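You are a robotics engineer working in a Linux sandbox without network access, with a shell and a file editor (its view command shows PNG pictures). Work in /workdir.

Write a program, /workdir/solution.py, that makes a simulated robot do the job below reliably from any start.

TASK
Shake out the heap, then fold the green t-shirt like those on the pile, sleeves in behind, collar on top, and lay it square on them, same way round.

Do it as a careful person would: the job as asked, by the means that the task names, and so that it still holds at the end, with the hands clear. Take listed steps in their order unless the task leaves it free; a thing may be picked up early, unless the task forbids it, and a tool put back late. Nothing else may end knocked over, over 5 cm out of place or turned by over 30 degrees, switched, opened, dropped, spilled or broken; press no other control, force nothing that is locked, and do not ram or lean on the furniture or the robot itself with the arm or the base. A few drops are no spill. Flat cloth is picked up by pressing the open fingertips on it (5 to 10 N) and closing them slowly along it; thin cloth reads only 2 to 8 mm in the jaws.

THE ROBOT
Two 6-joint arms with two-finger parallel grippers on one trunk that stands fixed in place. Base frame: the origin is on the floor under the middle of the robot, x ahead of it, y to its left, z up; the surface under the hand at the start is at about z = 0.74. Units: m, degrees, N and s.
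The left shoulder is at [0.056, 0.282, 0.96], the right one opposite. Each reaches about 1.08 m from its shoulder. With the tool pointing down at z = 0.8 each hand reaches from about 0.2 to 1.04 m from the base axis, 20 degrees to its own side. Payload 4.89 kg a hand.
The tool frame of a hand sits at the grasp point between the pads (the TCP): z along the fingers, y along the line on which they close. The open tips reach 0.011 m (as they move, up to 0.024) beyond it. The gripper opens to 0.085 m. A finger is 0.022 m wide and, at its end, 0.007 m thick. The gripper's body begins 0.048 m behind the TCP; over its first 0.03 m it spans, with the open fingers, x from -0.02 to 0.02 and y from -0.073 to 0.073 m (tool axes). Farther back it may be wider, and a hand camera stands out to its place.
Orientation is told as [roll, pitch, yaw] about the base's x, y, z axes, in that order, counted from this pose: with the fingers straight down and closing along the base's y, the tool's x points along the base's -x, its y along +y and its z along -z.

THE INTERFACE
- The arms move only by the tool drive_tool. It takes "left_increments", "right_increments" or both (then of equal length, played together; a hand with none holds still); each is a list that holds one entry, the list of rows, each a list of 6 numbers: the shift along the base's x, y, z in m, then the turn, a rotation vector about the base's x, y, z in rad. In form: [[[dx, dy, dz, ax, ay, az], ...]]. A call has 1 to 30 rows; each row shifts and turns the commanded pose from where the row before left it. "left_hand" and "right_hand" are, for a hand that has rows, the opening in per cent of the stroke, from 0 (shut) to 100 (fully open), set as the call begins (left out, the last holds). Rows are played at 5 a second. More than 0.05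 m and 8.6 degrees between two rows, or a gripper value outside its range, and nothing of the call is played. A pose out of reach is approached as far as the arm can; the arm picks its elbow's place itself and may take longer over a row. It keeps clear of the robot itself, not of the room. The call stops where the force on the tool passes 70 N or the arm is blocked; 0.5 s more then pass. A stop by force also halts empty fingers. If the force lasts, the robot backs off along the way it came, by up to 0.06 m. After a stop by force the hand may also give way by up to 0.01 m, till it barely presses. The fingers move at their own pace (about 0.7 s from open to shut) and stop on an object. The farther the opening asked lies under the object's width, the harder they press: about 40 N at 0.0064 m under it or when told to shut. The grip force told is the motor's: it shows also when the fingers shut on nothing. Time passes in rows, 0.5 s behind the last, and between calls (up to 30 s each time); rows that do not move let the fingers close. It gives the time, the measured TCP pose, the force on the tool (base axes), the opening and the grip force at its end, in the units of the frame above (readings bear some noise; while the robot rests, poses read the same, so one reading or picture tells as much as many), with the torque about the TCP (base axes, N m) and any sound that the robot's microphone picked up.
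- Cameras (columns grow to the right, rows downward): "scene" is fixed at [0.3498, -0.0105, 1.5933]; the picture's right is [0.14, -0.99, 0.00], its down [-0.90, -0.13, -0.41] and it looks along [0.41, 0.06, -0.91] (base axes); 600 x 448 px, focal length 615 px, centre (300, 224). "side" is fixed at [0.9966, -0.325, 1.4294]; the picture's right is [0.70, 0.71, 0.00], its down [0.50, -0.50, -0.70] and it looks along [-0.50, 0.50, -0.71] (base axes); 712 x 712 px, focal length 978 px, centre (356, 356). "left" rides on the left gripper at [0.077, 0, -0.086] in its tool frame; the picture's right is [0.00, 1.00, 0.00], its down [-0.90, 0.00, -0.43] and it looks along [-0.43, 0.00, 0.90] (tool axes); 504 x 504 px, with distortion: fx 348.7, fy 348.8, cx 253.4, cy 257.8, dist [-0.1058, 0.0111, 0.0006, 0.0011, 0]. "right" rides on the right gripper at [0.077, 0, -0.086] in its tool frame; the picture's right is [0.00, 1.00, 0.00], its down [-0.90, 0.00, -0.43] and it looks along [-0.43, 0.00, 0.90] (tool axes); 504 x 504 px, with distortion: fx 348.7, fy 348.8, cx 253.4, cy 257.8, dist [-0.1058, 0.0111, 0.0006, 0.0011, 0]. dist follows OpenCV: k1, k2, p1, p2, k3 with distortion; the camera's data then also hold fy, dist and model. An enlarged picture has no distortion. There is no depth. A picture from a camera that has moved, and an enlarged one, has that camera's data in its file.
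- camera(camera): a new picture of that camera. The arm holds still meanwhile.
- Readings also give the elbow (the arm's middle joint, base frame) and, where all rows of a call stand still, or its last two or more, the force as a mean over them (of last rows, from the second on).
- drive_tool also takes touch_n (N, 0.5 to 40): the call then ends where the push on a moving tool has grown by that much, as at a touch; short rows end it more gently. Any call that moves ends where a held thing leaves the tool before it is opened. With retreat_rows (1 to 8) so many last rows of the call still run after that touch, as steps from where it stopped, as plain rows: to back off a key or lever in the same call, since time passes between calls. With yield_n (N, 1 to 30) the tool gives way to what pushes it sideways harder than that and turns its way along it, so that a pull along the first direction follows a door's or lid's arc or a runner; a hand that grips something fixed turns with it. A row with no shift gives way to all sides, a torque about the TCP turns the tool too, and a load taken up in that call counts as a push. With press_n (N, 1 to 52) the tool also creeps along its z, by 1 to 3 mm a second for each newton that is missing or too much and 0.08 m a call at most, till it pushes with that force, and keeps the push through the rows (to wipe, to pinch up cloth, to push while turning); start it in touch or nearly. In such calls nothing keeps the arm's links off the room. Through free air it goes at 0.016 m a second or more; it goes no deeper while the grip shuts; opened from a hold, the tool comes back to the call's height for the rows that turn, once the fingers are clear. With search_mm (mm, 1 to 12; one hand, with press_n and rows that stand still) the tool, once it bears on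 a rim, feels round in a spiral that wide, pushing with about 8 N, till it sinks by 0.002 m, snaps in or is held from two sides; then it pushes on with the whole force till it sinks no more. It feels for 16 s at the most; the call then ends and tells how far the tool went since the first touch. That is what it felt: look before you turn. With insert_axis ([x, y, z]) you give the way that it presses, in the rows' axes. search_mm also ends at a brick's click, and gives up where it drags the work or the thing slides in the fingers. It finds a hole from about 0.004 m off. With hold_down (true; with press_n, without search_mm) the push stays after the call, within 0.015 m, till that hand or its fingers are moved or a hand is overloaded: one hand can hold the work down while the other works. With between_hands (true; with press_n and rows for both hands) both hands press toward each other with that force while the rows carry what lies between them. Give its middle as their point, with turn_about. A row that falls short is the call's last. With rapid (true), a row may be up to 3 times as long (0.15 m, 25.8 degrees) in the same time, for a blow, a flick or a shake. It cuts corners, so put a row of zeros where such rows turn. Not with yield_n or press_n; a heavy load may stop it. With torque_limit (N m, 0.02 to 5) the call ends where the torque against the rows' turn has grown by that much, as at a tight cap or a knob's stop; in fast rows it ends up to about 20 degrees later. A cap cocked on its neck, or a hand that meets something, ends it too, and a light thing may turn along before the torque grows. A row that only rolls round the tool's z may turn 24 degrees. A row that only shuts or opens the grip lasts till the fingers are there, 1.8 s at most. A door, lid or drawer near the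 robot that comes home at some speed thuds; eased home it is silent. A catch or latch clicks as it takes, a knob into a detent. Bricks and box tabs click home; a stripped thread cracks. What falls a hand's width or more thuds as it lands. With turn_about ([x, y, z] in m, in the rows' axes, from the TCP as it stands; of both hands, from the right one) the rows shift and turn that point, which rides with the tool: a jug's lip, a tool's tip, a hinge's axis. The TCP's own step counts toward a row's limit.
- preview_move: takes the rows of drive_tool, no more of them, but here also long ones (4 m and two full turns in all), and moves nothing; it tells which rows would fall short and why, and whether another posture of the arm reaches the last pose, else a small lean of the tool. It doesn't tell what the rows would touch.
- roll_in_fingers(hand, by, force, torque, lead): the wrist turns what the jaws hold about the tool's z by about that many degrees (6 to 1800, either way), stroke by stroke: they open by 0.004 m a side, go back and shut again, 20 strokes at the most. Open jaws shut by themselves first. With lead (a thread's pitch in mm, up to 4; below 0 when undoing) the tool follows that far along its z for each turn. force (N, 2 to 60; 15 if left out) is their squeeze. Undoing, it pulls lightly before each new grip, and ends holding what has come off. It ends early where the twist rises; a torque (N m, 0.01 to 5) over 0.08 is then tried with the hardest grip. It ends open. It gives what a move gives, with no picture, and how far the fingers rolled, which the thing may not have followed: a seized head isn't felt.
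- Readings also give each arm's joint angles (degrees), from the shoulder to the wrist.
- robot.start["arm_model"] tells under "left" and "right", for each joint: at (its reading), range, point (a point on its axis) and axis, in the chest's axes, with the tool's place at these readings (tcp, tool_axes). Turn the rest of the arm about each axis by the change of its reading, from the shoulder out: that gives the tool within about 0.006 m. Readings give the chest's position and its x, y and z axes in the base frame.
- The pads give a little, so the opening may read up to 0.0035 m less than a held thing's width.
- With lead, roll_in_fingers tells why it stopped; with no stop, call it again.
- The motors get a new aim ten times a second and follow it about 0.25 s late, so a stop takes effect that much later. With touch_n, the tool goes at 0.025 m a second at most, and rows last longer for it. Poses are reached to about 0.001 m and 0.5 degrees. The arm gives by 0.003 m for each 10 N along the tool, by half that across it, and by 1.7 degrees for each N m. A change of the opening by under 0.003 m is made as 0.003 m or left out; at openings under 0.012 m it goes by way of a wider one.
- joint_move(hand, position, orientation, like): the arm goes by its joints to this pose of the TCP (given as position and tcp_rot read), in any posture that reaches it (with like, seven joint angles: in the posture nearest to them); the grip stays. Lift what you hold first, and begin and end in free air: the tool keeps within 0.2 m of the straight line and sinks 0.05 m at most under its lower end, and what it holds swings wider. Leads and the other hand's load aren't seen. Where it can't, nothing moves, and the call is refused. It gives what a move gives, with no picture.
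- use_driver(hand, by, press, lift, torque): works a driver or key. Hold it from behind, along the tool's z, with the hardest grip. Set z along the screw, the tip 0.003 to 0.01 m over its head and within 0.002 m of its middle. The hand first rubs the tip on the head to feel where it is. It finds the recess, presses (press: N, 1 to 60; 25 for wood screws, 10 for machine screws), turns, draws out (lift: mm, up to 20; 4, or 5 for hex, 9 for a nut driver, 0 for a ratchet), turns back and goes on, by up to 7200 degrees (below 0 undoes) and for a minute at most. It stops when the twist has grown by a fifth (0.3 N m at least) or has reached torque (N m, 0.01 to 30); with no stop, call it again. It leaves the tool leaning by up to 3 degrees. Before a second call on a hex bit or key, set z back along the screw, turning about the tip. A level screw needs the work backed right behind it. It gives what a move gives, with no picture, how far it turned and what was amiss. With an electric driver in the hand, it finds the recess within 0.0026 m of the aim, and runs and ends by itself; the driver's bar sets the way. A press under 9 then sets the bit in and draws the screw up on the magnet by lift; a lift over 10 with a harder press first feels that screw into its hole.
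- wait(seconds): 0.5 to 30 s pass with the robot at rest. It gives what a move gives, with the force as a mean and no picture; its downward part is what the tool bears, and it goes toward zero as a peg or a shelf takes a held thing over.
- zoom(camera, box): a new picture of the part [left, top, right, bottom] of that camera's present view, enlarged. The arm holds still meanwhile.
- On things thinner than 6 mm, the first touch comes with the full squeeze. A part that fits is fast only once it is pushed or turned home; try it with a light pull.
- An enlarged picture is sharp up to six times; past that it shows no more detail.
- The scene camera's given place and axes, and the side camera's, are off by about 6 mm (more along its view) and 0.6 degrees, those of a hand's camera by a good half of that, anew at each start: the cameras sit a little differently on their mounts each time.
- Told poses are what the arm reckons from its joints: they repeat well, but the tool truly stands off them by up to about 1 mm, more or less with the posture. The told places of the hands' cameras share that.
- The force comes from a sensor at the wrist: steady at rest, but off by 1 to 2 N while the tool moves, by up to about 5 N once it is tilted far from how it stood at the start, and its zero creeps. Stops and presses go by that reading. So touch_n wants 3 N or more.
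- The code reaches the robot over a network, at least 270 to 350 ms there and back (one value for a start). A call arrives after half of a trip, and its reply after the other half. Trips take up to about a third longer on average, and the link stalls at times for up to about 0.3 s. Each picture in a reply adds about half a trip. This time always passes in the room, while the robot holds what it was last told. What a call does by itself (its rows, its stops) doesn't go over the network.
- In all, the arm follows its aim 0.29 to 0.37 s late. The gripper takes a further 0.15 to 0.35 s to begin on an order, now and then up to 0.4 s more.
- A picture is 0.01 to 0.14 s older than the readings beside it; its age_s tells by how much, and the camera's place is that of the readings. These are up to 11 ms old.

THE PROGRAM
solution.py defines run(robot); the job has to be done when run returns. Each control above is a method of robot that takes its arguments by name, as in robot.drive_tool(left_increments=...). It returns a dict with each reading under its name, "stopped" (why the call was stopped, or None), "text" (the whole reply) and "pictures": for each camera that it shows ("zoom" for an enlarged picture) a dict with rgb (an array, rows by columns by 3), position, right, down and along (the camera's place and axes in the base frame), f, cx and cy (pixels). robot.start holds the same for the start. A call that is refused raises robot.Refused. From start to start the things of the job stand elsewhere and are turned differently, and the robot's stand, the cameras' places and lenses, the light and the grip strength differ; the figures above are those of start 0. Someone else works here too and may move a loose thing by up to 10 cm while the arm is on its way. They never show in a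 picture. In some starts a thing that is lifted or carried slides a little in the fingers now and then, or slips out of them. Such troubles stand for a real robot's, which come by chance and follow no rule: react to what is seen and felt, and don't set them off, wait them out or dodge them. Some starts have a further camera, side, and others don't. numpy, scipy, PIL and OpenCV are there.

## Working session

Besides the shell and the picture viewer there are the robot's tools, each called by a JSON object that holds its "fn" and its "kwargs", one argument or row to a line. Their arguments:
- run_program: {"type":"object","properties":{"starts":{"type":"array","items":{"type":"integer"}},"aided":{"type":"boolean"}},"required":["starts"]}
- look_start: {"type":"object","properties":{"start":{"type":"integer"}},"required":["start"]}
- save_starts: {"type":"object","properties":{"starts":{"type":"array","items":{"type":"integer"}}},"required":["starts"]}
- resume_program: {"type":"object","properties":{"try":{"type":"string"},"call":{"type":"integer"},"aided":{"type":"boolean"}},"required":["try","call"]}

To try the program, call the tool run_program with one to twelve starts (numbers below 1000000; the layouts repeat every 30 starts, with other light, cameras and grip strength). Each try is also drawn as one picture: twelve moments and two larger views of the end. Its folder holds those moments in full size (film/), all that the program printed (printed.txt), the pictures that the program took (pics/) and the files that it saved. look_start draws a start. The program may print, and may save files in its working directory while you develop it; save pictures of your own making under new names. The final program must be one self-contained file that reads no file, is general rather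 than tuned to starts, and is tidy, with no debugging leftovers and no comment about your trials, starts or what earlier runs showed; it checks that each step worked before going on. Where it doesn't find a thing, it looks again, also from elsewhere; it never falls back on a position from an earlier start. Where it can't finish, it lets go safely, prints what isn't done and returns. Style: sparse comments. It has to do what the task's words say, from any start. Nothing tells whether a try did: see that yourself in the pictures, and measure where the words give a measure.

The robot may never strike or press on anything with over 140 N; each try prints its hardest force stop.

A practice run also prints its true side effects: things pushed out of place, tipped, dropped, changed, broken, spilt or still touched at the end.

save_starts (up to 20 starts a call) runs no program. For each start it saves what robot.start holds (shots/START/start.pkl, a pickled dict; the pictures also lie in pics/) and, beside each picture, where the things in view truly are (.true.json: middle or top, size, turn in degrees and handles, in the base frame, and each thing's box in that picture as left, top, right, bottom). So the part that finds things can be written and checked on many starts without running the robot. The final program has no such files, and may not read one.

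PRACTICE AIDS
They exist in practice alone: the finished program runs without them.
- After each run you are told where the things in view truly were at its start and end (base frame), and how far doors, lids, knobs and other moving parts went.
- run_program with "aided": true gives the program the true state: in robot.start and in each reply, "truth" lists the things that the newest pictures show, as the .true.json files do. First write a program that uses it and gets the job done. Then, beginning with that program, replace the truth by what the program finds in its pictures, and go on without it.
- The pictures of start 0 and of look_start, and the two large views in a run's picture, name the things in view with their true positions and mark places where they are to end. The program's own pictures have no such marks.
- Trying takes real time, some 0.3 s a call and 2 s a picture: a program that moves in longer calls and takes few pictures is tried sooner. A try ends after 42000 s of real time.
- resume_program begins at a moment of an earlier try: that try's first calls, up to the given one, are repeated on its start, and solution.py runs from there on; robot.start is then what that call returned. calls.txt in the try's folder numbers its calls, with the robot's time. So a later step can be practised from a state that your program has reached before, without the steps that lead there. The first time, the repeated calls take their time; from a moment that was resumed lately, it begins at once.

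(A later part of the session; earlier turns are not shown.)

View /workdir/pics/v.png

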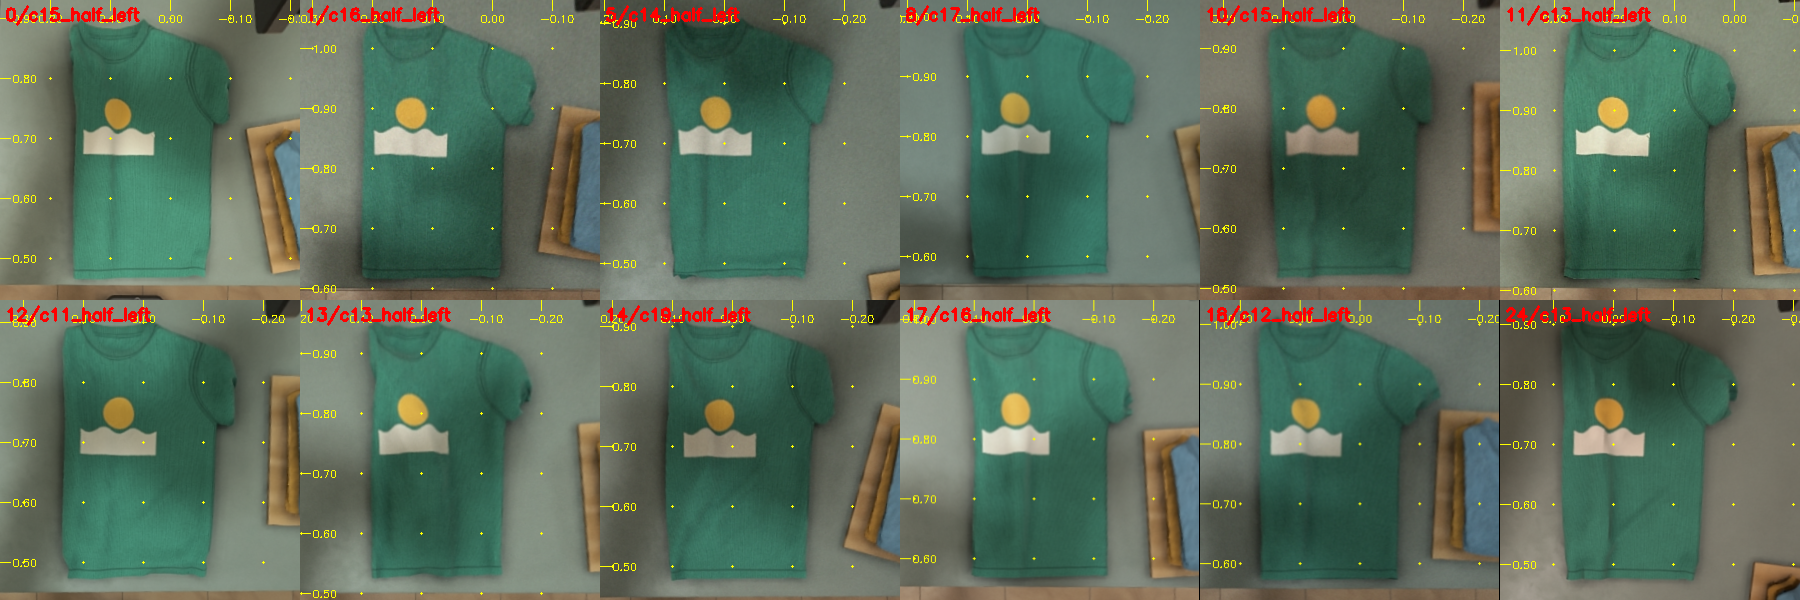

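```bash
cd /workdir && ls && wc -l src/*.py && cat src/a_arm.py
```

```text
build.sh
dry.py
dry2.py
dry3.py
dry4.py
e1.py
e2.py
keys.py
lay.py
lib0.py
lib1.py
lib2.py
meas.py
pics
runs
sheet.py
shots
solution.py
src
src_008
st1.py
start0
t2.py
t3.py
t4.py
t5.py
t6.py
t7.py
t8.py
t_plan.py
tp.py
tv.py
vis.py
xb.sh
  293 src/a_arm.py
  249 src/b_exp.py
  190 src/b_see.py
  426 src/c_job.py
    5 src/v_var.py
   36 src/x_exp.py
    2 src/x_par.py
   53 src/z_dev.py
 1254 total
"""Shakes out a t-shirt, folds it and lays it on the pile of folded ones."""
import itertools

import cv2
import numpy as np
from scipy import ndimage as ndi
from scipy.spatial.transform import Rotation

HANDS = ("left", "right")
SIDE = {"left": 1, "right": -1}
UP = np.array([0.0, 0.0, 1.0])
TOOL_DOWN = np.diag([-1.0, 1.0, -1.0])
TABLE = 0.74
TIP = 0.022
FAST = 0.12


class Trouble(Exception):
    """A step did not work out."""


def unit(v):
    return np.asarray(v, float) / np.linalg.norm(v)


def heading(v):
    return np.degrees(np.arctan2(v[1], v[0]))


def direction(degrees):
    return np.array([np.cos(np.radians(degrees)), np.sin(np.radians(degrees))])


def left_of(v):
    return np.array([-v[1], v[0]])


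def wrap(degrees, period=360):
    return (degrees + period / 2) % period - period / 2


# ---- Arm model and path planning ----
# A pose is (x, y, z, lean x, lean y, yaw): the fingertips' place, the angles by which
# the fingers point toward +x and +y, and the turn about them.

BASES = np.array([[0.06, 0.42, 0.96], [0.06, -0.42, 0.96]])
BALLS = np.array([.015, .027, .027, .035, .027, .043, .043, .043, .045, .045, .045, .045, .045,
                  .045, .045, .042, .042, .042, .042, .058, .058, .058, .053, .053, .053, .053,
                  .062, .065, .07])
STEP = np.array([0.01, 0.01, 0.01, 5.0, 5.0, 5.0])
FREE = np.array([0.7, 0.7, 0.7, 0.3, 0.3, 0.2, 0.0])
HELD = np.array([12.0, 12.0, 12.0, 0.5, 0.5, 0.4, 0.0])
LEVEL = np.array([30.0, 30.0, 30.0, 0.5, 0.5, 1.2, 300.0])
EXACT = np.array([30.0, 30.0, 30.0, 30.0, 30.0, 30.0, 0.0])


def tool_axes(q):
    flat = q.reshape(-1, 6)
    lean = Rotation.from_rotvec(flat[:, [4, 3, 3]] * [1, -1, 0], degrees=True)
    yaw = Rotation.from_rotvec(flat[:, 5:] * UP, degrees=True)
    return ((lean * yaw).as_matrix() @ TOOL_DOWN).reshape(q.shape[:-1] + (3, 3))


def measured_pose(reading, hand):
    turn = Rotation.from_euler("xyz", reading[hand + "_tcp_rot"], degrees=True)
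    fingers = turn.apply(-UP)
    tip = np.array(reading[hand + "_position"]) + TIP * fingers
    sideways = np.hypot(*fingers[:2]) + 1e-9
    lean = fingers[:2] / sideways * np.degrees(np.arctan2(sideways, -fingers[2]))
    yaw = (Rotation.from_rotvec([-lean[1], lean[0], 0], degrees=True) * turn).as_rotvec(degrees=True)[2]
    ahead = arm_heading(hand, tip)
    return np.r_[tip, lean, ahead + wrap(yaw - ahead)]


def arm_heading(hand, point):
    return heading(point[:2] - BASES[HANDS.index(hand), :2]) + 10 * SIDE[hand]


def arm_shape(q):
    """For poses (..., 2, 6): tool axes, stretch of the arms, wrist rolls and balls that cover them."""
    axes = tool_axes(q)
    x, y, z = axes[..., 0], axes[..., 1], axes[..., 2]
    tip = q[..., :3]
    wrist = tip - (0.242 + TIP) * z
    out = wrist - BASES
    sides = np.array([1, -1])
    offset = np.arcsin(np.minimum(1, 0.134 / np.hypot(out[..., 0], out[..., 1])))
    azimuth = np.arctan2(out[..., 1], out[..., 0]) + sides * offset
    normal = np.stack([-np.sin(azimuth), np.cos(azimuth), 0 * azimuth], -1)
    inward = -sides[:, None] * normal
    link = np.cross(z, normal)
    bend = np.linalg.norm(link, axis=-1)
    link /= bend[..., None]
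    roll = np.degrees(np.arctan2((np.cross(link, x) * z).sum(-1), -(x * link).sum(-1)))
    roll = wrap(roll - q[..., 5] + np.degrees(azimuth)) + q[..., 5] - np.degrees(azimuth)
    joint = wrist - 0.1 * link - 0.134 * inward
    stretch = np.linalg.norm(joint - BASES, axis=-1)
    line = (joint - BASES) / stretch[..., None]
    span = np.clip(stretch, 0.1, 0.812)[..., None]
    along = (span ** 2 + 0.425 ** 2 - 0.392 ** 2) / (2 * span)
    upper = along * line + np.sqrt(np.maximum(0, 0.425 ** 2 - along ** 2)) * np.cross(line, normal)
    elbow = BASES + upper
    balls = [tip - 0.02 * z, tip - 0.075 * z + 0.035 * y, tip - 0.075 * z - 0.035 * y,
             tip - 0.118 * z + 0.08 * x, tip - 0.14 * z - 0.05 * x]
    balls += [wrist + k * z for k in (0.135, 0.09, 0.045, -0.02)]
    balls += [wrist - k * link for k in (-0.01, 0.05, 0.11)]
    balls += [joint + k * inward for k in (0.09, 0.04, -0.013)]
    balls += [joint + k * (elbow - joint) for k in (0.17, 0.36, 0.55, 0.74)]
    balls += [elbow + k * inward for k in (0.027, 0.09, 0.147)]
    balls += [BASES + k * upper + 0.138 * inward for k in (0.82, 0.64, 0.46, 0.28)]
    balls += [BASES + 0.15 * inward, BASES + 0.05 * inward, BASES - 0.09 * UP + 0 * inward]
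    return axes, stretch, roll, bend, np.stack(balls, -2)


def distances(a, b):
    squares = (a * a).sum(-1)[..., None] + (b * b).sum(-1)[..., None, :] - 2 * a @ b.swapaxes(-1, -2)
    return np.sqrt(np.maximum(squares, 0))


def gaps(balls):
    """Gaps between the arms, between each hand and its own upper arm, and to the camera's mast."""
    between = distances(balls[..., 0, :, :], balls[..., 1, :, :]) - BALLS - BALLS[:, None]
    own = distances(balls[..., :12, :], balls[..., 23:, :]) - BALLS[23:] - BALLS[:12, None]
    mast = np.hypot(balls[..., 0] - 0.02, balls[..., 1]) - BALLS - 0.04
    return np.concatenate([g.reshape(balls.shape[:-3] + (-1,)) for g in (between, own, mast)], -1)


def faults(q, level):
    """How far poses are from being reachable, clear of the table and clear of each other."""
    axes, stretch, roll, bend, balls = arm_shape(q)
    low = (balls[..., 1:, 2] - BALLS[1:]).min(-1)
    tight = np.linalg.norm(balls[..., 9, :2] - BASES[:, :2], axis=-1)
    over = np.concatenate([700 * (stretch - 0.79), 700 * (0.17 - stretch), 700 * (0.2 - tight), abs(roll) - 160,
                           900 * (TABLE + 0.012 - low), 60 * (0.45 - bend)], -1)
    crowd = 500 * np.sqrt((np.maximum(0, 0.05 - gaps(balls)) ** 2).sum(-1))
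    return np.concatenate([np.maximum(0, over), crowd[..., None], level * axes[..., 2, 1]], -1)


def relax(wish, weight, guess):
    """The poses (n, 2, 6) nearest to the wished ones that the arms can take, and their cost."""
    n = len(wish)
    pull = weight[..., :6].reshape(n, 12).copy()
    pull[0] = 1e3
    slope = np.kron(np.diff(np.eye(n), axis=0), np.diag(np.tile([1.0, 1.0, 1.0, 1.2, 1.2, 1.0], 2)))
    spring = np.diag(pull.ravel() ** 2) + slope.T @ slope
    probes = np.vstack([np.zeros(12), 0.02 * np.eye(12)])[:, None]

    def poses(shift):
        return wish + shift.reshape(shift.shape[:-1] + (2, 6)) * STEP

    def residual(shift):
        return faults(poses(shift), weight[..., 6]) * (np.arange(n) > 0)[:, None]

    def cost(shift):
        return shift.ravel() @ spring @ shift.ravel() + (residual(shift) ** 2).sum()

    shift, damping = ((guess - wish) / STEP).reshape(n, 12), 1.0
    best = cost(shift)
    for _ in range(40):
        if best < 0.05:
            break
        r = residual(shift + probes)
        jacobian = (r[1:] - r[0]).transpose(1, 2, 0) / 0.02
        matrix, gradient = spring.copy(), spring @ shift.ravel()
        for i, j in enumerate(jacobian):
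            block = slice(12 * i, 12 * i + 12)
            matrix[block, block] += j.T @ j
            gradient[block] += j.T @ r[0, i]
        for _ in range(7):
            trial = shift - np.linalg.solve(matrix + damping * np.eye(12 * n), gradient).reshape(n, 12)
            value = cost(trial)
            if value < best:
                break
            damping = 5 * damping + 0.1
        else:
            break
        gain, shift, best, damping = best - value, trial, value, damping / 4
        if gain < 0.004 * best:
            break
    return poses(shift), best


def is_safe(poses):
    """Whether no pose is much nearer to a limit than allowed, or than the first one is."""
    excess = faults(poses, 0).max(-1)
    return excess.max() < max(14, excess[0] + 2)


def route(start, legs):
    """Poses, one a row, through the legs.

    A leg maps hands to (pose, weights) and may give its "pace" (m a row) or its "rows".
    """
    wish, weight, timing = [start], [np.stack([EXACT] * 2)], []
    firm = np.stack([HELD] * 2)
    for leg in legs:
        begin = wish[-1]
        goal = np.stack([leg[h][0] if h in leg else begin[i] for i, h in enumerate(HANDS)])
        loose = firm
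        firm = np.stack([leg[h][1] if h in leg else firm[i] for i, h in enumerate(HANDS)])
        count = max(1, int(np.ceil(abs((goal - begin) / STEP / [8, 8, 8, 4, 4, 6]).max())))
        for k in range(1, count + 1):
            wish.append(begin + (goal - begin) * k / count)
            weight.append(firm if k == count else np.minimum(firm, loose))
            timing.append((leg.get("pace", FAST if "rows" in leg else 0.047), leg.get("rows", 0) / count))
    wish, weight, found = np.array(wish), np.array(weight), []
    for lean in (None, [[0, 0], [0, 0]], [[0, -35], [0, 15]]):
        guess = wish.copy()
        if lean is not None:
            guess[1:, :, 3:5] = lean
        knots, cost = relax(wish, weight, guess)
        found.append((cost + 1e4 * (not is_safe(rows_along(knots, timing))), knots))
        if found[-1][0] < 12 * len(wish):
            break
    cost, knots = min(found, key=lambda entry: entry[0])
    if cost >= 1e4:
        raise Trouble("the arms cannot take that way")
    return rows_along(knots, timing)


def steps_between(poses):
    """The TCPs' shifts and turns from pose to pose."""
    axes = tool_axes(poses)
    turns = axes[1:] @ axes[:-1].swapaxes(-1, -2)
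    turns = Rotation.from_matrix(turns.reshape(-1, 3, 3)).as_rotvec().reshape(-1, 2, 3)
    return np.concatenate([np.diff(poses[..., :3] - TIP * axes[..., 2], axis=0), turns], -1)


def rows_along(knots, timing):
    """Poses, one a row, that run along the knots."""
    steps = steps_between(knots)
    shift = np.linalg.norm(steps[..., :3], axis=-1).max(1)
    turn = np.degrees(np.linalg.norm(steps[..., 3:], axis=-1)).max(1)
    pace, least = np.array(timing).T
    need = np.max([shift / pace, turn / np.where(pace > 0.05, 15.0, 7.8), least + 1e-6], axis=0)
    clock = np.r_[0, np.cumsum(need)]
    times = np.linspace(0, clock[-1], max(1, int(np.ceil(clock[-1] - 0.01))) + 1)
    flat = knots.reshape(len(knots), 12)
    return np.stack([np.interp(times, clock, column) for column in flat.T], -1).reshape(-1, 2, 6)


def pose(point, z, yaw=0.0, lean=(0.0, 0.0)):
    return np.r_[point[:2], z, lean, yaw]


def raised(q, height):
    return q + np.r_[0, 0, height, 0, 0, 0]


class Arms:
    def __init__(self, robot):
        self.robot = robot
        self.note(robot.start)

    def note(self, reading):
        self.reading = reading
        self.poses = np.stack([measured_pose(reading, h) for h in HANDS])
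        self.at = dict(zip(HANDS, self.poses))

    def opening(self, hand):
        return self.reading[hand + "_opening"]

    def play(self, poses, jaws, **options):
        """Runs through the poses; jaws maps hands to openings in m."""
        rows = steps_between(poses)
        used = [h for i, h in enumerate(HANDS) if h in jaws or abs(rows[:, i].cumsum(0)).max() > 5e-4] or HANDS
        if np.linalg.norm(rows[..., :3], axis=-1).max() > 0.0495 or np.linalg.norm(rows[..., 3:], axis=-1).max() > 0.149:
            options["rapid"] = True
        for first in range(0, len(rows), 30):
            call = {h + "_increments": [rows[first:first + 30, HANDS.index(h)].tolist()] for h in used}
            if first == 0:
                call.update({h + "_hand": min(100.0, w / 0.00085) for h, w in jaws.items()})
            self.note(self.robot.drive_tool(**call, **options))
            if self.reading["stopped"]:
                break
        return self.reading["stopped"]

    def move(self, *legs, jaws=None):
        poses = route(self.poses, legs)
        stopped = self.play(poses, jaws or {})
        if stopped:
            raise Trouble(stopped)
        if np.linalg.norm(self.poses[:, :3] - poses[-1, :, :3], axis=-1).max() > 0.02:
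            raise Trouble("a hand fell short of its aim")

    def nudge(self, shifts, rows, rest=0, jaws=None, **options):
        """Shifts hands in a straight line, for moves that end by touch or that press."""
        shift = np.array([np.r_[shifts.get(h, np.zeros(3)), 0, 0, 0] for h in HANDS])
        parts = np.minimum(1, np.arange(rows + rest + 1) / rows)
        return self.play(self.poses + parts[:, None, None] * shift, jaws or {}, **options)

    def picture(self, camera):
        return self.robot.camera(camera=camera)["pictures"][camera]
```

```bash
cd /workdir && cat src/b_see.py
```

```text
# ---- Seeing ----

CELL = 0.002
GRID = np.stack(np.meshgrid(np.arange(0.1, 1.26, CELL), np.arange(-0.76, 0.76, CELL), indexing="ij"), -1)
COLLAR_RADIUS = 0.058
PRINT_CONTRAST = 0.95


def project(camera, points):
    d = points - np.asarray(camera["position"])
    depth = np.maximum(d @ np.asarray(camera["along"]), 1e-3)
    x, y = d @ np.asarray(camera["right"]) / depth, d @ np.asarray(camera["down"]) / depth
    k1, k2, p1, p2, k3 = camera.get("dist", np.zeros(5))
    r2 = np.minimum(x * x + y * y, 1.6)
    gain = 1 + r2 * (k1 + r2 * (k2 + r2 * k3))
    x, y = x * gain + 2 * p1 * x * y + p2 * (r2 + 2 * x * x), y * gain + p1 * (r2 + 2 * y * y) + 2 * p2 * x * y
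    return camera["cx"] + camera["f"] * x, camera["cy"] + camera.get("fy", camera["f"]) * y


def sample(layer, points):
    index = np.clip(np.rint((points - GRID[0, 0]) / CELL).astype(int), 0, np.array(layer.shape[:2]) - 1)
    return layer[index[..., 0], index[..., 1]]


def patch(origin, axis, along, across):
    """A grid of points that spans the given ranges along an axis and to its left."""
    a, b = np.meshgrid(np.arange(*along, 2 * CELL), np.arange(*across, 2 * CELL))
    return origin + a.reshape(-1, 1) * axis + b.reshape(-1, 1) * left_of(axis)


def blobs(mask, least):
    """The connected parts of at least that area, the largest first."""
    labels, _ = ndi.label(ndi.binary_opening(mask))
    areas = np.bincount(labels.ravel())[1:] * CELL ** 2
    return [labels == i + 1 for i in np.argsort(-areas) if areas[i] >= least]


class View:
    """A hand camera's picture laid flat on the plane at height z, its colours told against the table's."""

    def __init__(self, camera, z):
        self.camera, self.z = camera, z
        column, row = project(camera, np.concatenate([GRID, np.full(GRID.shape[:2] + (1,), z)], -1))
        smooth = cv2.GaussianBlur(camera["rgb"].astype(np.float32), (0, 0), 0.7)
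        rgb = cv2.remap(smooth, column.astype(np.float32), row.astype(np.float32), cv2.INTER_LINEAR)
        across, down = abs(column / smooth.shape[1] - 0.5), row / smooth.shape[0]
        fingers = (down > 0.9) | ((across > 0.2) & (down > 0.59))
        self.seen = (across < 0.495) & (down > 0.005) & ~fingers
        self.light = np.log(rgb[..., 1] + 4)
        chroma = self.light[..., None] - np.log(rgb[..., ::2] + 4)
        grey = self.seen & (abs(chroma - [0.05, 0.08]).max(-1) < 0.13) & (rgb[..., 1] > 60)
        self.chroma = chroma - (np.median(chroma[grey], 0) if grey.any() else [0.05, 0.1])
        self.green = self.seen & (self.chroma[..., 0] > 0.27) & (self.chroma[..., 1] > -0.07)
        self.table = self.seen & (abs(ndi.uniform_filter(self.chroma, (3, 3, 1))).max(-1) < 0.1) & (rgb[..., 1] > 45)

    def near_edge(self):
        """The x up to which the table is seen to come toward the robot."""
        top = blobs(self.table, 0)[0]
        return np.median(GRID[top.argmax(0)[top.sum(0) > 50], 0, 0])

    def shirt(self):
        """The largest piece of green cloth, with the bright print on it."""
        green = ndi.binary_opening(self.green)
        parts = blobs(ndi.binary_closing(green, iterations=5), 0.008)
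        if not parts:
            return None
        hull = cv2.convexHull(np.argwhere(parts[0].T).astype(np.int32))
        inside = cv2.fillConvexPoly(np.zeros(green.shape, np.uint8), hull, 1) > 0
        red = self.light - self.chroma[..., 0]
        around = ndi.gaussian_filter(red * green, 10) / (ndi.gaussian_filter(1.0 * green, 10) + 1e-6)
        printed = ndi.binary_opening(inside & (red > around + PRINT_CONTRAST))
        return Garment(self, blobs(ndi.binary_closing(parts[0] | printed, iterations=3), 0)[0], green)

    def pile(self):
        """The top of the pile: an evenly coloured oblong of the size of a folded shirt."""
        soft = ndi.gaussian_filter(self.chroma, (1.5, 1.5, 0))
        slope = np.linalg.norm(np.gradient(soft, axis=(0, 1)), axis=(0, -1))
        coloured = self.seen & ~self.green & (abs(soft).max(-1) > 0.13)
        for part in blobs(coloured & (slope < 0.012), 0.012):
            alike = np.linalg.norm(self.chroma - np.median(soft[part], 0), axis=-1) < 0.17
            top = Garment(self, blobs(alike & ndi.binary_dilation(part, iterations=10), 0)[0], alike)
            sides = cv2.minAreaRect(top.points.astype(np.float32))[1]
            if 0.1 < min(sides) and max(sides) < 0.33 and top.area > 0.7 * np.prod(sides):
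                return top
        return None


class Garment:
    """A shirt as one view shows it."""

    def __init__(self, view, region, colour):
        self.view, self.cloth = view, region & colour
        self.mask = ndi.binary_fill_holes(region)
        self.points = GRID[self.mask]
        self.centre = self.points.mean(0)
        self.area = len(self.points) * CELL ** 2
        self.whole = view.seen[ndi.binary_dilation(self.mask, iterations=3)].all()
        self.face_up = (self.mask & ~colour).sum() * CELL ** 2 > 0.002

    def span(self, origin, axis, band=0.005):
        """How far the outline reaches back and forth on the line along the axis."""
        offsets = self.points - origin
        reach = (offsets @ axis)[abs(offsets @ left_of(axis)) < band]
        if len(reach) < 5:
            raise Trouble("the shirt is not where it should be")
        return np.percentile(reach, [0.5, 99.5])

    def long_axis(self):
        """The direction of the outline's length, away from the robot."""
        box = cv2.boxPoints(cv2.minAreaRect(self.points.astype(np.float32)))
        axis = unit(max(box[1] - box[0], box[2] - box[1], key=np.linalg.norm))
        return axis if axis[0] > 0 else -axis

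    def middle_line(self, origin, axis, levels):
        """The point beside the origin and the direction of the line midway between the sides, and the width."""
        sides = np.array([self.span(origin + k * axis, left_of(axis)) for k in levels])
        slope, shift = np.polyfit(levels, sides.mean(1), 1)
        return origin + shift * left_of(axis), unit(axis + slope * left_of(axis)), np.median(np.diff(sides))

    def corners(self):
        """The outline's convex corners, each with its outward direction."""
        outline = max(cv2.findContours(self.mask.astype(np.uint8), cv2.RETR_EXTERNAL, cv2.CHAIN_APPROX_NONE)[0], key=len)
        found = []
        for column, row in cv2.approxPolyDP(outline, 0.007 / CELL, True)[:, 0]:
            tip = GRID[row, column]
            near = self.points[np.linalg.norm(self.points - tip, axis=1) < 0.025]
            if len(near) * CELL ** 2 < 0.47 * np.pi * 0.025 ** 2:
                outward = unit(tip - near.mean(0))
                found.append((near[np.argsort(near @ outward)[-3:]].mean(0), outward))
        return found

    def hem(self):
        """The hem's corners, left and right as seen toward the collar, if the body lies flat."""
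        best, score = None, 0.9
        for (left, _), (right, _) in itertools.permutations(self.corners(), 2):
            half = np.linalg.norm(left - right) / 2
            if not 0.13 < half < 0.175:
                continue
            middle, axis = (left + right) / 2, -left_of(unit(left - right))
            body = patch(middle, axis, (0.015, 0.19), (0.02 - half, half - 0.02))
            around = (((-0.04, -0.02), (-half, half)), ((0, 0.15), (half + 0.035, half + 0.05)),
                      ((0, 0.15), (-half - 0.05, -half - 0.035)))
            fit = sample(self.mask, body).mean() - max(sample(self.mask, patch(middle, axis, *a)).mean() for a in around)
            if fit > score:
                best, score = (middle, axis), fit
        if best is None:
            return None
        middle, axis = best
        lower = self.points[(self.points - middle) @ axis < 0.06]
        return np.array([lower[np.argsort(lower @ (s * left_of(axis) - axis))[-3:]].mean(0) for s in (1, -1)])

    def collar(self, axis):
        """The centre of the collar seam's arc at the end that the axis points to, and how dark the arc is."""
        light = self.view.light
        seams = ndi.gaussian_filter(light, 4) - ndi.gaussian_filter(light, 1)
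        seams = np.clip(seams, -0.04, 0.04) * ndi.binary_erosion(self.cloth, iterations=3)
        end = self.span(self.centre, axis, 0.06)[1]
        centres = patch(self.centre, axis, (end - 0.026, end + 0.018), (-0.07, 0.07))
        arc = direction(heading(-axis) + np.arange(-70, 71, 2.5)).T * COLLAR_RADIUS
        darkness = sample(seams, centres[:, None] + arc).mean(1)
        return centres[darkness > 0.9 * darkness.max()].mean(0) if darkness.max() > 0 else centres.mean(0), darkness.max()


class Pile:
    """The place, size, heading and colour of the pile's top shirt."""

    def __init__(self, top):
        self.z, self.colour = top.view.z, np.median(top.view.chroma[top.mask], 0)
        axis = max(top.long_axis(), -top.long_axis(), key=lambda a: top.collar(a)[1])
        middle, self.axis, self.width = top.middle_line(top.centre, axis, np.linspace(-0.07, 0.07, 8))
        back, front = top.span(middle, self.axis, 0.07)
        self.centre, self.length = middle + (back + front) / 2 * self.axis, front - back
        self.size = np.array([self.length, self.width])

    def offsets(self, points):
        """Places along the pile and across it, from its middle."""
        return (points - self.centre) @ np.array([self.axis, left_of(self.axis)]).T

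    def distance(self, points):
        return (abs(self.offsets(points)) - self.size / 2).max(-1)


def height_between(first, second):
    """The height of a flat thing that two views show from different places."""
    eyes = np.array([g.view.camera["position"] for g in (first, second)])
    rays = np.array([np.r_[g.centre, g.view.z] for g in (first, second)]) - eyes
    lengths = np.linalg.lstsq(rays.T * [1, -1], eyes[1] - eyes[0], rcond=None)[0]
    return (eyes + lengths[:, None] * rays)[:, 2].mean()
```

```bash
cd /workdir && cat src/c_job.py
```

```text
# ---- Handling ----

PARK = {"left": pose([0.5, 0.42], 1.05), "right": pose([0.5, -0.33], 1.05)}
SEARCH = np.array([[0.66, 0.14], [0.62, -0.28], [0.42, 0.1], [0.4, -0.35], [0.85, 0.2], [0.82, -0.25], [0.65, 0.42]])
UPRIGHT = FREE * [8, 8, 8, 1, 1, 1, 1]
OPEN = 0.085
EMPTY = 0.001
TOLERANCE = 0.025
TIME_LIMIT = 800
# The shoulders widen while the shirt hangs, so the sides are folded in farther there than at the hem.
SHOULDER_IN = 0.009
HEM_IN = 0.0
FOLD_INSET = 0.02
FOLD_OPENING = 0.06
FOLD_SHIFT = 0.019
DRAG = 0.015


def look_pose(hand, spot, z, height):
    """Puts the hand's camera over the spot, as far as the arm reaches, and aims it there."""
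    base = BASES[HANDS.index(hand)]
    reach = np.sqrt(0.78 ** 2 - (z + height + 0.156 - base[2]) ** 2) + 0.03
    out = spot - [0.03, 0] - base[:2]
    eye = base[:2] + out * min(1, reach / np.linalg.norm(out))
    q = pose(eye, z + height, 0, np.degrees(np.arctan((spot - eye) / height)) - [17 if height > 0.5 else 12, 0])
    q[:3] += tool_axes(q) @ [-0.077, 0, 0.086 + TIP]
    return q


def closing_yaw(closing, near=10):
    return near + wrap(heading(closing) - 90 - near, 180)


def reach_along(hand, start, axis, limit):
    """How far from the start a hand gets along the axis within that distance of its base."""
    offset = start - BASES[HANDS.index(hand), :2]
    return np.sqrt(max(0, limit ** 2 - (offset @ left_of(axis)) ** 2)) - offset @ axis


class Hold:
    """Both hands on the cloth, moved as one: turned about the vertical and tilted forward."""

    def __init__(self, arms, splay=0):
        left, right = arms.poses
        self.at, self.z = (left[:2] + right[:2]) / 2, (left[2] + right[2]) / 2
        self.width, self.turn = np.linalg.norm(left[:2] - right[:2]), wrap(heading(left - right) - 90)
        self.tilt, self.splay, self.yaws = 0, splay, arms.poses[:, 5] - self.turn

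    def state(self):
        return np.r_[self.at, self.z, self.width, self.turn, self.tilt]

    def to(self, pace=0.047, rows=0, **goal):
        """The legs that lead to the changed state."""
        begin = self.state()
        vars(self).update(goal)
        count = max(1, int(np.ceil(abs(self.turn - begin[4]) / 20)))
        timing = {"rows": rows / count} if rows else {"pace": pace}
        legs = []
        for x, y, z, width, turn, tilt in np.linspace(begin, self.state(), count + 1)[1:]:
            across = {h: SIDE[h] * direction(turn + 90) for h in HANDS}
            legs.append(timing | {h: (pose([x, y] + width / 2 * across[h], z, yaw + turn,
                                           tilt * direction(turn) - self.splay * across[h]), HELD)
                                  for h, yaw in zip(HANDS, self.yaws)})
        return legs


class Job:
    def __init__(self, robot):
        self.arms = Arms(robot)
        self.spot = SEARCH[0]
        self.edge = self.pile = self.body = self.last_lay = None
        self.shaken = False
        self.folds = self.misses = 0

    def look(self, hand, spot, z, height):
        other = HANDS[hand == "left"]
        self.arms.move({hand: (look_pose(hand, spot, z, height), FREE), other: (PARK[other], FREE), "pace": FAST},
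                       jaws={hand: OPEN})
        return View(self.arms.picture(hand), z)

    def find(self, hand, pick, guess, z, height):
        """Looks, from other places too, till the thing is seen whole."""
        for spot in (guess, *sorted(SEARCH, key=lambda s: np.linalg.norm(s - guess))):
            for _ in range(3):
                thing = pick(self.look(hand, spot, z, height))
                if thing is None:
                    break
                if thing.whole and np.linalg.norm(thing.centre - spot) < 0.12:
                    return thing
                spot, height = thing.centre, min(0.6, height + 0.05)
        raise Trouble("the %s is not to be seen" % pick.__name__)

    def find_shirt(self):
        shirt = self.find("left", View.shirt, self.spot, TABLE + 0.006 + 0.003 * bool(self.folds), 0.56)
        self.spot = shirt.centre
        return shirt

    def survey(self):
        """Measures the pile and the table's near edge."""
        top = self.find("right", View.pile, SEARCH[1], TABLE + 0.04, 0.55)
        self.edge = top.view.near_edge()
        height = 0.42 + 0.02 * self.misses
        views = [self.look("right", top.centre + [0, shift], top.view.z, height) for shift in (-0.08, 0.08)]
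        tops = [view.pile() for view in views]
        if not all(t is not None and t.whole for t in tops):
            raise Trouble("the pile is not to be seen whole")
        z = height_between(*tops)
        top = View(views[1].camera, z).pile() if TABLE + 0.005 < z < TABLE + 0.15 else None
        if top is None:
            raise Trouble("the views of the pile do not agree")
        self.pile = Pile(top)

    def clear_of_pile(self):
        """The y from which the table is free to the left of the pile and its board."""
        pile = self.pile
        return pile.centre[1] + abs(pile.axis) @ [pile.width / 2 + 0.03, pile.length / 2 + 0.02]

    def pinch(self, wishes, opening, shirt=None, gather=None, least=EMPTY, force=7, high=0.1):
        """Pinches the cloth with each hand at its pose; with a shirt given, first sees that it has not moved."""
        arms = self.arms
        idle = {h: (PARK[h], FREE) for h in HANDS if h not in wishes}
        way = [{h: (raised(q, high + 0.04), FREE) for h, q in wishes.items()} | idle,
               {h: (raised(q, high), UPRIGHT) for h, q in wishes.items()}, {h: (q, LEVEL) for h, q in wishes.items()}]
        aims = {h: q for h, q in zip(HANDS, route(arms.poses, way)[-1]) if h in wishes}
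        for hand, q in aims.items():
            if np.linalg.norm(q[:3] - wishes[hand][:3]) > 0.008:
                raise Trouble("the %s hand cannot reach the cloth" % hand)
            tilt = np.hypot(*q[3:5])
            q[:3] += np.r_[0.006 * q[3:5] / max(tilt, 10), 0.011 * np.sin(np.radians(tilt))]
        arms.move({h: (raised(q, high), FREE) for h, q in aims.items()} | idle | {"pace": FAST},
                  jaws={h: opening for h in aims})
        for hand, q in aims.items() if shirt is not None else ():
            view = View(arms.picture(hand), shirt.view.z)
            near = view.seen & (np.linalg.norm(GRID - q[:2], axis=-1) < 0.05)
            if (view.green != shirt.cloth)[near].sum() > 0.3 * near.sum():
                raise Trouble("the shirt has been moved")
        for attempt in range(3):
            arms.move(*[{"rows": 3}][:attempt], {h: (raised(q, 0.03), LEVEL) for h, q in aims.items()} | {"pace": 0.06},
                      {h: (raised(q, 0.008), LEVEL) for h, q in aims.items()} | {"rows": 2},
                      jaws={h: opening + 0.008 * attempt for h in aims})
            arms.nudge({h: np.r_[q[:2] - arms.at[h][:2], -0.004] for h, q in aims.items()}, 2, 1, press_n=force)
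            shut = {h: 0 for h in aims}
            if gather:
                arms.nudge({h: np.r_[gather[h], 0] for h in aims}, 4, 1, jaws=shut, press_n=force)
            if max(arms.opening(h) for h in aims) > 0.015:
                arms.nudge({}, 1, jaws=shut, press_n=force)
            aims = {h: q for h, q in aims.items() if arms.opening(h) < (least if attempt == 0 else EMPTY)}
            if not aims:
                return
        raise Trouble("the fingers do not get hold of the cloth")

    def check_grip(self):
        if min(self.arms.opening(h) for h in HANDS) < EMPTY:
            raise Trouble("the cloth slipped out of the fingers")

    def carry(self, *legs):
        self.arms.move(*legs)
        self.check_grip()

    def let_go(self, opening, back=0.0):
        """Opens the hands and takes those that are low out of the cloth, first back along the fingers."""
        out = {h: raised(q, 0.02 if back else 0.07) - np.r_[back * tool_axes(q)[:, 2], 0, 0, 0]
               for h, q in self.arms.at.items() if q[2] < TABLE + 0.2}
        self.arms.move({"rows": 3}, {h: (q, HELD) for h, q in out.items()},
                       {h: (raised(q, 0.1), FREE * [3, 3, 3, 1, 1, 1, 1]) for h, q in out.items()} | {"pace": FAST},
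                       jaws={h: opening for h in HANDS})

    def draw_aside(self, hand):
        """Lets the shirt hang from one hand and draws it out on the free part of the table."""
        arms, other = self.arms, HANDS[hand == "left"]
        x, y = max(self.edge + 0.2, 0.62), self.clear_of_pile() + 0.12
        start, end = np.array([[x, y], [x, y + 0.42]])[::SIDE[hand]]
        q, free = arms.at[hand], arms.at[other]
        arms.move({"rows": 3}, {other: (pose(free, max(free[2], 0.92), free[5], free[3:5]), HELD)},
                  {other: (PARK[other], FREE), "pace": FAST}, jaws={other: OPEN})
        self.folds, self.last_lay, self.spot = 0, None, (start + end) / 2
        arms.move({hand: (pose(q, 1.25, q[5]), FREE), other: (PARK[other], FREE), "pace": 0.07},
                  {hand: (pose(start, 1.25, q[5]), FREE), "pace": 0.07}, {"rows": 3},
                  {hand: (pose(end, TABLE + 0.03, q[5]), HELD)})
        self.let_go(0.045)

    def put_down(self):
        """Frees the hands after a mishap, laying down what one of them still holds."""
        for hand, q in self.arms.at.items():
            if EMPTY < self.arms.opening(hand) < 0.02 and q[2] > TABLE + 0.04:
                return self.draw_aside(hand)
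        self.let_go(0.045)

    def take_off_pile(self, shirt):
        """Takes the shirt from the pile by its farthest part there."""
        pile = self.pile
        places = shirt.points[pile.distance(shirt.points) < -0.025]
        point = places[np.argmax(pile.offsets(places) @ [1, 0.5])]
        self.pinch({"right": pose(point, pile.z + 0.025, heading(pile.axis))}, 0.03)
        self.draw_aside("right")

    def stretch(self, hold):
        """Draws the hands apart till the cloth between them is taut."""
        arms, across = self.arms, np.r_[direction(hold.turn + 90), 0]

        def tension():
            return np.subtract(arms.reading["right_ft_force"], arms.reading["left_ft_force"]) @ across / 2

        slack = tension()
        for _ in range(3):
            room = (0.58 - np.linalg.norm(arms.at["left"][:3] - arms.at["right"][:3])) / 2
            if room < 0.005 or tension() > slack + 1.8:
                break
            arms.nudge({h: SIDE[h] * room * across for h in HANDS}, int(room / 0.01) + 1, touch_n=3.5)
            self.check_grip()
        hold.width = np.linalg.norm(arms.at["left"][:3] - arms.at["right"][:3]) - 0.012

    def ends_to_take(self, shirt, hem):
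        """Two ends of the cloth, each with the way the fingers are to close."""
        if hem is not None and self.misses < 3:
            across = unit(hem[0] - hem[1])
            reach = shirt.points @ across
            cuts = (reach.max() - 0.025, reach.min() + 0.025)
            return [(shirt.points[abs(reach - cut) < 0.004].mean(0), left_of(across)) for cut in cuts]
        ends = [(tip - 0.006 * outward, outward) for tip, outward in shirt.corners()
                if self.pile.distance(tip) > 0.06 and tip[0] > self.edge + 0.02]
        pairs = [(a, b) for a, b in itertools.combinations(ends, 2) if np.linalg.norm(a[0] - b[0]) > 0.1]
        if not pairs:
            raise Trouble("the shirt shows no corners to take")
        if self.last_lay is None:
            pairs.sort(key=lambda pair: -np.linalg.norm(pair[0][0] - pair[1][0]))
        else:
            # What hung lowest is a true corner; it is taken with the newer of the last two.
            way, kept = self.last_lay
            pairs = [sorted(pair, key=lambda end: end[0] @ way) for pair in pairs]
            pairs.sort(key=lambda pair: pair[0][0] @ way + np.linalg.norm(pair[1][0] - kept))
        return pairs[self.misses // 2 % len(pairs)]

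    def shake_out(self, shirt, hem):
        """Takes the shirt by two ends, shakes it and draws it out on the table, face up if its face is known."""
        ends = self.ends_to_take(shirt, hem)
        left, right = sorted(ends, key=lambda end: -end[0] @ direction(50))
        faces_robot = hem is not None and ((left[0] - right[0]) @ (hem[0] - hem[1]) > 0) == shirt.face_up
        near = 10 + 0.8 * wrap(heading(left[0] - right[0]) - 90) * (hem is not None)
        self.pinch({h: pose(point, TABLE + 0.003, closing_yaw(closing, near))
                    for h, (point, closing) in zip(HANDS, (left, right))}, 0.042, shirt, high=0.16)
        free = self.clear_of_pile()
        if faces_robot:
            start, turn, way = np.array([max(self.edge + 0.05, 0.5), max(free + 0.27, 0.02)]), 0, direction(0)
        else:
            start, turn, way = np.array([max(self.edge + 0.19, 0.66), max(free + 0.08, 0.02)]), -100, direction(80)
        hold, self.folds, self.last_lay = Hold(self.arms), 0, None
        self.carry(*hold.to(z=0.85), *hold.to(0.07, z=1.0, turn=0.7 * hold.turn),
                   *hold.to(0.07, at=np.array([min(start[0], 0.7), max(start[1], free + 0.1)]), z=1.12, turn=-10))
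        self.stretch(hold)
        taut, legs = hold.width, []
        for _ in range(2):
            legs += hold.to(rows=1, z=1.19, width=taut) + [{"rows": 1}]
            legs += hold.to(rows=1, z=1.09, width=0.9 * taut) + [{"rows": 1}]
        self.carry(*legs, *hold.to(rows=4 + abs(turn + 10) / 22, at=start, turn=turn, width=0.92 * taut))
        self.carry(*[leg for run, z in ((0.01, 1.04), (0.31, 0.765)) for leg in hold.to(at=start + run * way, z=z)])
        self.shaken, self.spot = True, start + 0.17 * way
        self.last_lay = way, self.arms.at["left" if left is ends[0] else "right"][:2]
        self.let_go(0.045)

    def spread(self, shirt, hem):
        """Takes the shirt by its hem's corners and lays it flat, the collar away from the robot."""
        across = unit(hem[0] - hem[1])
        axis, opening = -left_of(across), 0.034
        self.pinch({h: pose(corner - SIDE[h] * (opening / 2 - 0.002) * across + 0.007 * axis, TABLE + 0.003, heading(axis))
                    for h, corner in zip(HANDS, hem)}, opening, shirt,
                   gather={h: -SIDE[h] * (opening / 2 - 0.003) * across for h in HANDS})
        hold, self.last_lay = Hold(self.arms), None
        near = max(self.edge + 0.025, 0.48)
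        y = max(self.clear_of_pile() + (0.2 if self.pile.centre[0] < near + 0.145 else 0.24), 0.0)
        far = near + min(0.36, reach_along("right", np.array([near, y - hold.width / 2]), direction(0), 1.01))
        self.carry(*hold.to(at=hold.at + 0.02 * axis, z=0.84),
                   *hold.to(0.07, at=hold.at + 0.06 * axis, z=1.0, turn=0.85 * hold.turn),
                   *hold.to(0.07, at=(3 * hold.at + [far - 0.18, y]) / 4, z=1.15, turn=0.75 * hold.turn, tilt=9),
                   *hold.to(0.07, at=np.array([far - 0.18, y]), z=1.19, turn=0, tilt=35), {"rows": 3})
        # The swing throws the collar out beyond the hands' reach.
        swing = ((far, 1.19, 3), (far, 1.165, 1), (far - 0.03, 1.08, 1), (far - 0.1, 0.99, 1))
        self.carry(*[leg for x, z, rows in swing for leg in hold.to(rows=rows, at=np.array([x, y]), z=z)],
                   *hold.to(0.07, at=np.array([near + 0.12, y]), z=0.86, tilt=31),
                   *hold.to(at=np.array([near + 0.03, y]), z=0.775, tilt=26),
                   *hold.to(0.03, at=np.array([near, y]), z=0.757, tilt=25))
        self.spot = np.array([near + 0.21, y])
        self.let_go(0.04, back=0.03)

    def is_spread(self, shirt, hem):
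        """Whether the shirt lies flat at its full length, square to the robot and clear of the pile."""
        across = hem[0] - hem[1]
        axis = -left_of(unit(across))
        collar, darkness = shirt.collar(axis)
        offset = collar - hem.mean(0)
        return (axis[0] > 0.95 and darkness > 0.02 and offset @ axis > 1.28 * np.linalg.norm(across)
                and abs(offset @ left_of(axis)) < 0.03 and hem[:, 0].min() > self.edge
                and self.pile.distance(shirt.points).min() > 0.01)

    def is_folded(self, shirt):
        """Whether the sides that were folded under run straight beside the collar, with nothing sticking out."""
        axis = shirt.long_axis()
        collar, darkness = shirt.collar(axis)
        length = -shirt.span(collar, axis)[0]
        if not (shirt.face_up and darkness > 0.015 and axis[0] > 0.9 and length > 1.9 * self.pile.length):
            return False
        levels = np.linspace(0.04, length - 0.025, 12)
        reach = np.array([shirt.span(collar - k * axis, left_of(axis)) for k in levels])[:, ::-1] * [1, -1]
        wished = self.pile.width / 2 - np.interp(levels, [0, length], [SHOULDER_IN, HEM_IN])
        errors = (reach - wished[:, None])[:, :self.folds]
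        return abs(errors).max() < TOLERANCE and abs(errors.sum(1)).max() < TOLERANCE

    def fold_side(self, shirt, axis):
        """Folds the next side under, sleeve and all: lifts it along the fold line and lays it down outward."""
        side = -1 if self.folds else 1
        collar = shirt.collar(axis)[0]
        waist = collar + (shirt.span(collar, axis)[0] + 0.05) * axis
        edges = shirt.span(waist, left_of(axis))
        if not self.folds:
            self.body = np.ptp(edges)
        waist = waist + (edges[0] + self.body / 2) * left_of(axis)
        outward = side * left_of(unit(collar - waist))
        half = self.pile.width / 2 - 0.004 * (side > 0)
        shoulder, waist = collar + (half - SHOULDER_IN) * outward, waist + (half - HEM_IN) * outward
        axis = unit(shoulder - waist)
        low, high = shirt.span(waist, axis, 0.01)
        low = max(low + 0.009, (self.edge + 0.012 - waist[0]) / axis[0])
        self.pinch({h: pose(waist + k * axis, TABLE + 0.003, heading(axis)) for h, k in zip(HANDS, (high - 0.014, low))},
                   0.036, shirt)
        grips = dict(self.arms.at)

        def leg(inward, height, tilt, pace):
            return {h: (pose(q[:2] - inward * outward, TABLE + height, q[5], q[3:5] - tilt * outward), HELD)
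                    for h, q in grips.items()} | {"pace": pace}

        self.carry(leg(0.02, 0.05, 0, 0.047), leg(0.12, 0.15, 0, 0.047), {"rows": 2}, leg(0.09, 0.13, 8, 0.035),
                   leg(0.04, 0.055, 21, 0.035), leg(-0.003, 0.017, 25, 0.02))
        self.folds += 1
        self.let_go(0.028, back=0.035)

    def stack(self, strip):
        """Picks the strip up where it is to fold, so that it doubles, and lays it on the pile."""
        self.pile = pile = Pile(self.find("right", View.pile, self.pile.centre, self.pile.z, 0.42))
        axis = strip.long_axis()
        fold = strip.collar(axis)[0] - (pile.length + 0.002) * axis
        fold, axis, width = strip.middle_line(fold, axis, np.linspace(-0.16, 0.16, 12))
        across = {h: SIDE[h] * left_of(axis) for h in HANDS}
        self.pinch({h: pose(fold + (width / 2 - FOLD_INSET) * across[h], TABLE + 0.007, heading(axis) - 90 * SIDE[h],
                            -8 * across[h]) for h in HANDS}, FOLD_OPENING, strip, least=0.005, force=8)
        hold, self.folds = Hold(self.arms, splay=18), 0
        near = pile.centre - (pile.length / 2 - FOLD_SHIFT) * pile.axis
        far = min(pile.length + DRAG, reach_along("left", near + hold.width / 2 * left_of(pile.axis), pile.axis, 1.04))
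        tilt = np.clip(300 * (np.linalg.norm(near - BASES[1, :2]) - 0.28), 0, 30)
        self.carry(*hold.to(at=hold.at + 0.005 * axis, z=0.8), *hold.to(at=hold.at + 0.01 * axis, z=0.95),
                   *hold.to(z=pile.z + 0.25, tilt=10),
                   *hold.to(at=near + far * pile.axis, z=pile.z + 0.24, turn=heading(pile.axis), tilt=min(25, tilt + 10)),
                   {"rows": 2})
        self.carry(*hold.to(0.03, at=near + (far - 0.005) * pile.axis, z=pile.z + 0.2),
                   *hold.to(0.03, at=near + (far - 0.04) * pile.axis, z=pile.z + 0.172),
                   *hold.to(0.035, at=near + 0.045 * pile.axis, z=pile.z + 0.058, tilt=0.9 * tilt),
                   *hold.to(0.02, at=near + 0.008 * pile.axis, z=pile.z + 0.034, tilt=tilt))
        self.spot = pile.centre
        self.let_go(0.03 if tilt > 20 else 0.055, back=0.04)

    def flaw(self, packet):
        """What is amiss with the shirt on the pile, if anything."""
        pile, view = self.pile, packet.view
        low, high = np.percentile(pile.offsets(packet.points), [0.5, 99.5], axis=0)
        collar, darkness = packet.collar(pile.axis)
        bare = view.seen & (np.linalg.norm(view.chroma - pile.colour, axis=-1) < 0.17)
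        if abs(high - low - pile.size).max() > TOLERANCE:
            return "the shirt is not folded to the pile's size"
        if max(abs([high, -low] - pile.size / 2).max(), bare.sum() * CELL ** 2 / 2 / pile.length) > TOLERANCE:
            return "the shirt is off the pile's edges"
        if packet.area < 0.8 * np.prod(high - low):
            return "the shirt is not folded square"
        if not packet.face_up or darkness < 0.01 or abs(pile.offsets(collar)[1] - (high + low)[1] / 2) > 0.03:
            return "the collar is not in the middle on top"
        return None

    def step(self):
        """Does what the shirt needs next, as the pictures show it; tells whether that was to lay it on the pile."""
        if self.pile is None:
            self.survey()
        shirt = self.find_shirt()
        if (self.pile.distance(shirt.points) < -0.025).any():
            self.take_off_pile(self.find("right", View.shirt, shirt.centre, self.pile.z + 0.02, 0.5))
            return False
        if self.folds and (self.misses > 2 or not self.is_folded(shirt)):
            self.folds = 0
        if self.folds == 2:
            self.stack(shirt)
            return True
        hem = None if self.folds else shirt.hem()
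        axis = shirt.long_axis() if hem is None else -left_of(unit(hem[0] - hem[1]))
        face_up = hem is not None and self.shaken and shirt.face_up
        if self.folds or (face_up and self.misses < 2 and self.is_spread(shirt, hem)):
            self.fold_side(shirt, axis)
        elif face_up and self.misses < 4 and -60 < heading(axis) < 110:
            self.spread(shirt, hem)
        else:
            self.shake_out(shirt, hem)
        return False

    def do(self):
        """Works till the shirt lies neatly on the pile; returns what is left undone, if anything."""
        undone = "the shirt is not folded"
        while self.misses < 10 and self.arms.reading["t"] < TIME_LIMIT:
            try:
                if self.step():
                    undone = self.flaw(self.find("right", View.shirt, self.pile.centre, self.pile.z + 0.028, 0.45))
                    if undone is None or self.arms.reading["t"] > TIME_LIMIT / 2:
                        break
                    print("Folding it anew:", undone)
                    undone = "the shirt is not folded"
                self.misses = 0
            except (Trouble, self.arms.robot.Refused) as trouble:
                print("Trying again:", trouble)
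                self.misses += 1
                try:
                    self.put_down()
                except (Trouble, self.arms.robot.Refused):
                    self.arms.nudge({}, 4, jaws={h: OPEN for h in HANDS})
        return undone


def run(robot):
    undone = Job(robot).do()
    print("Done: the shirt lies folded on the pile." if undone is None else "Not done: %s." % undone)
```

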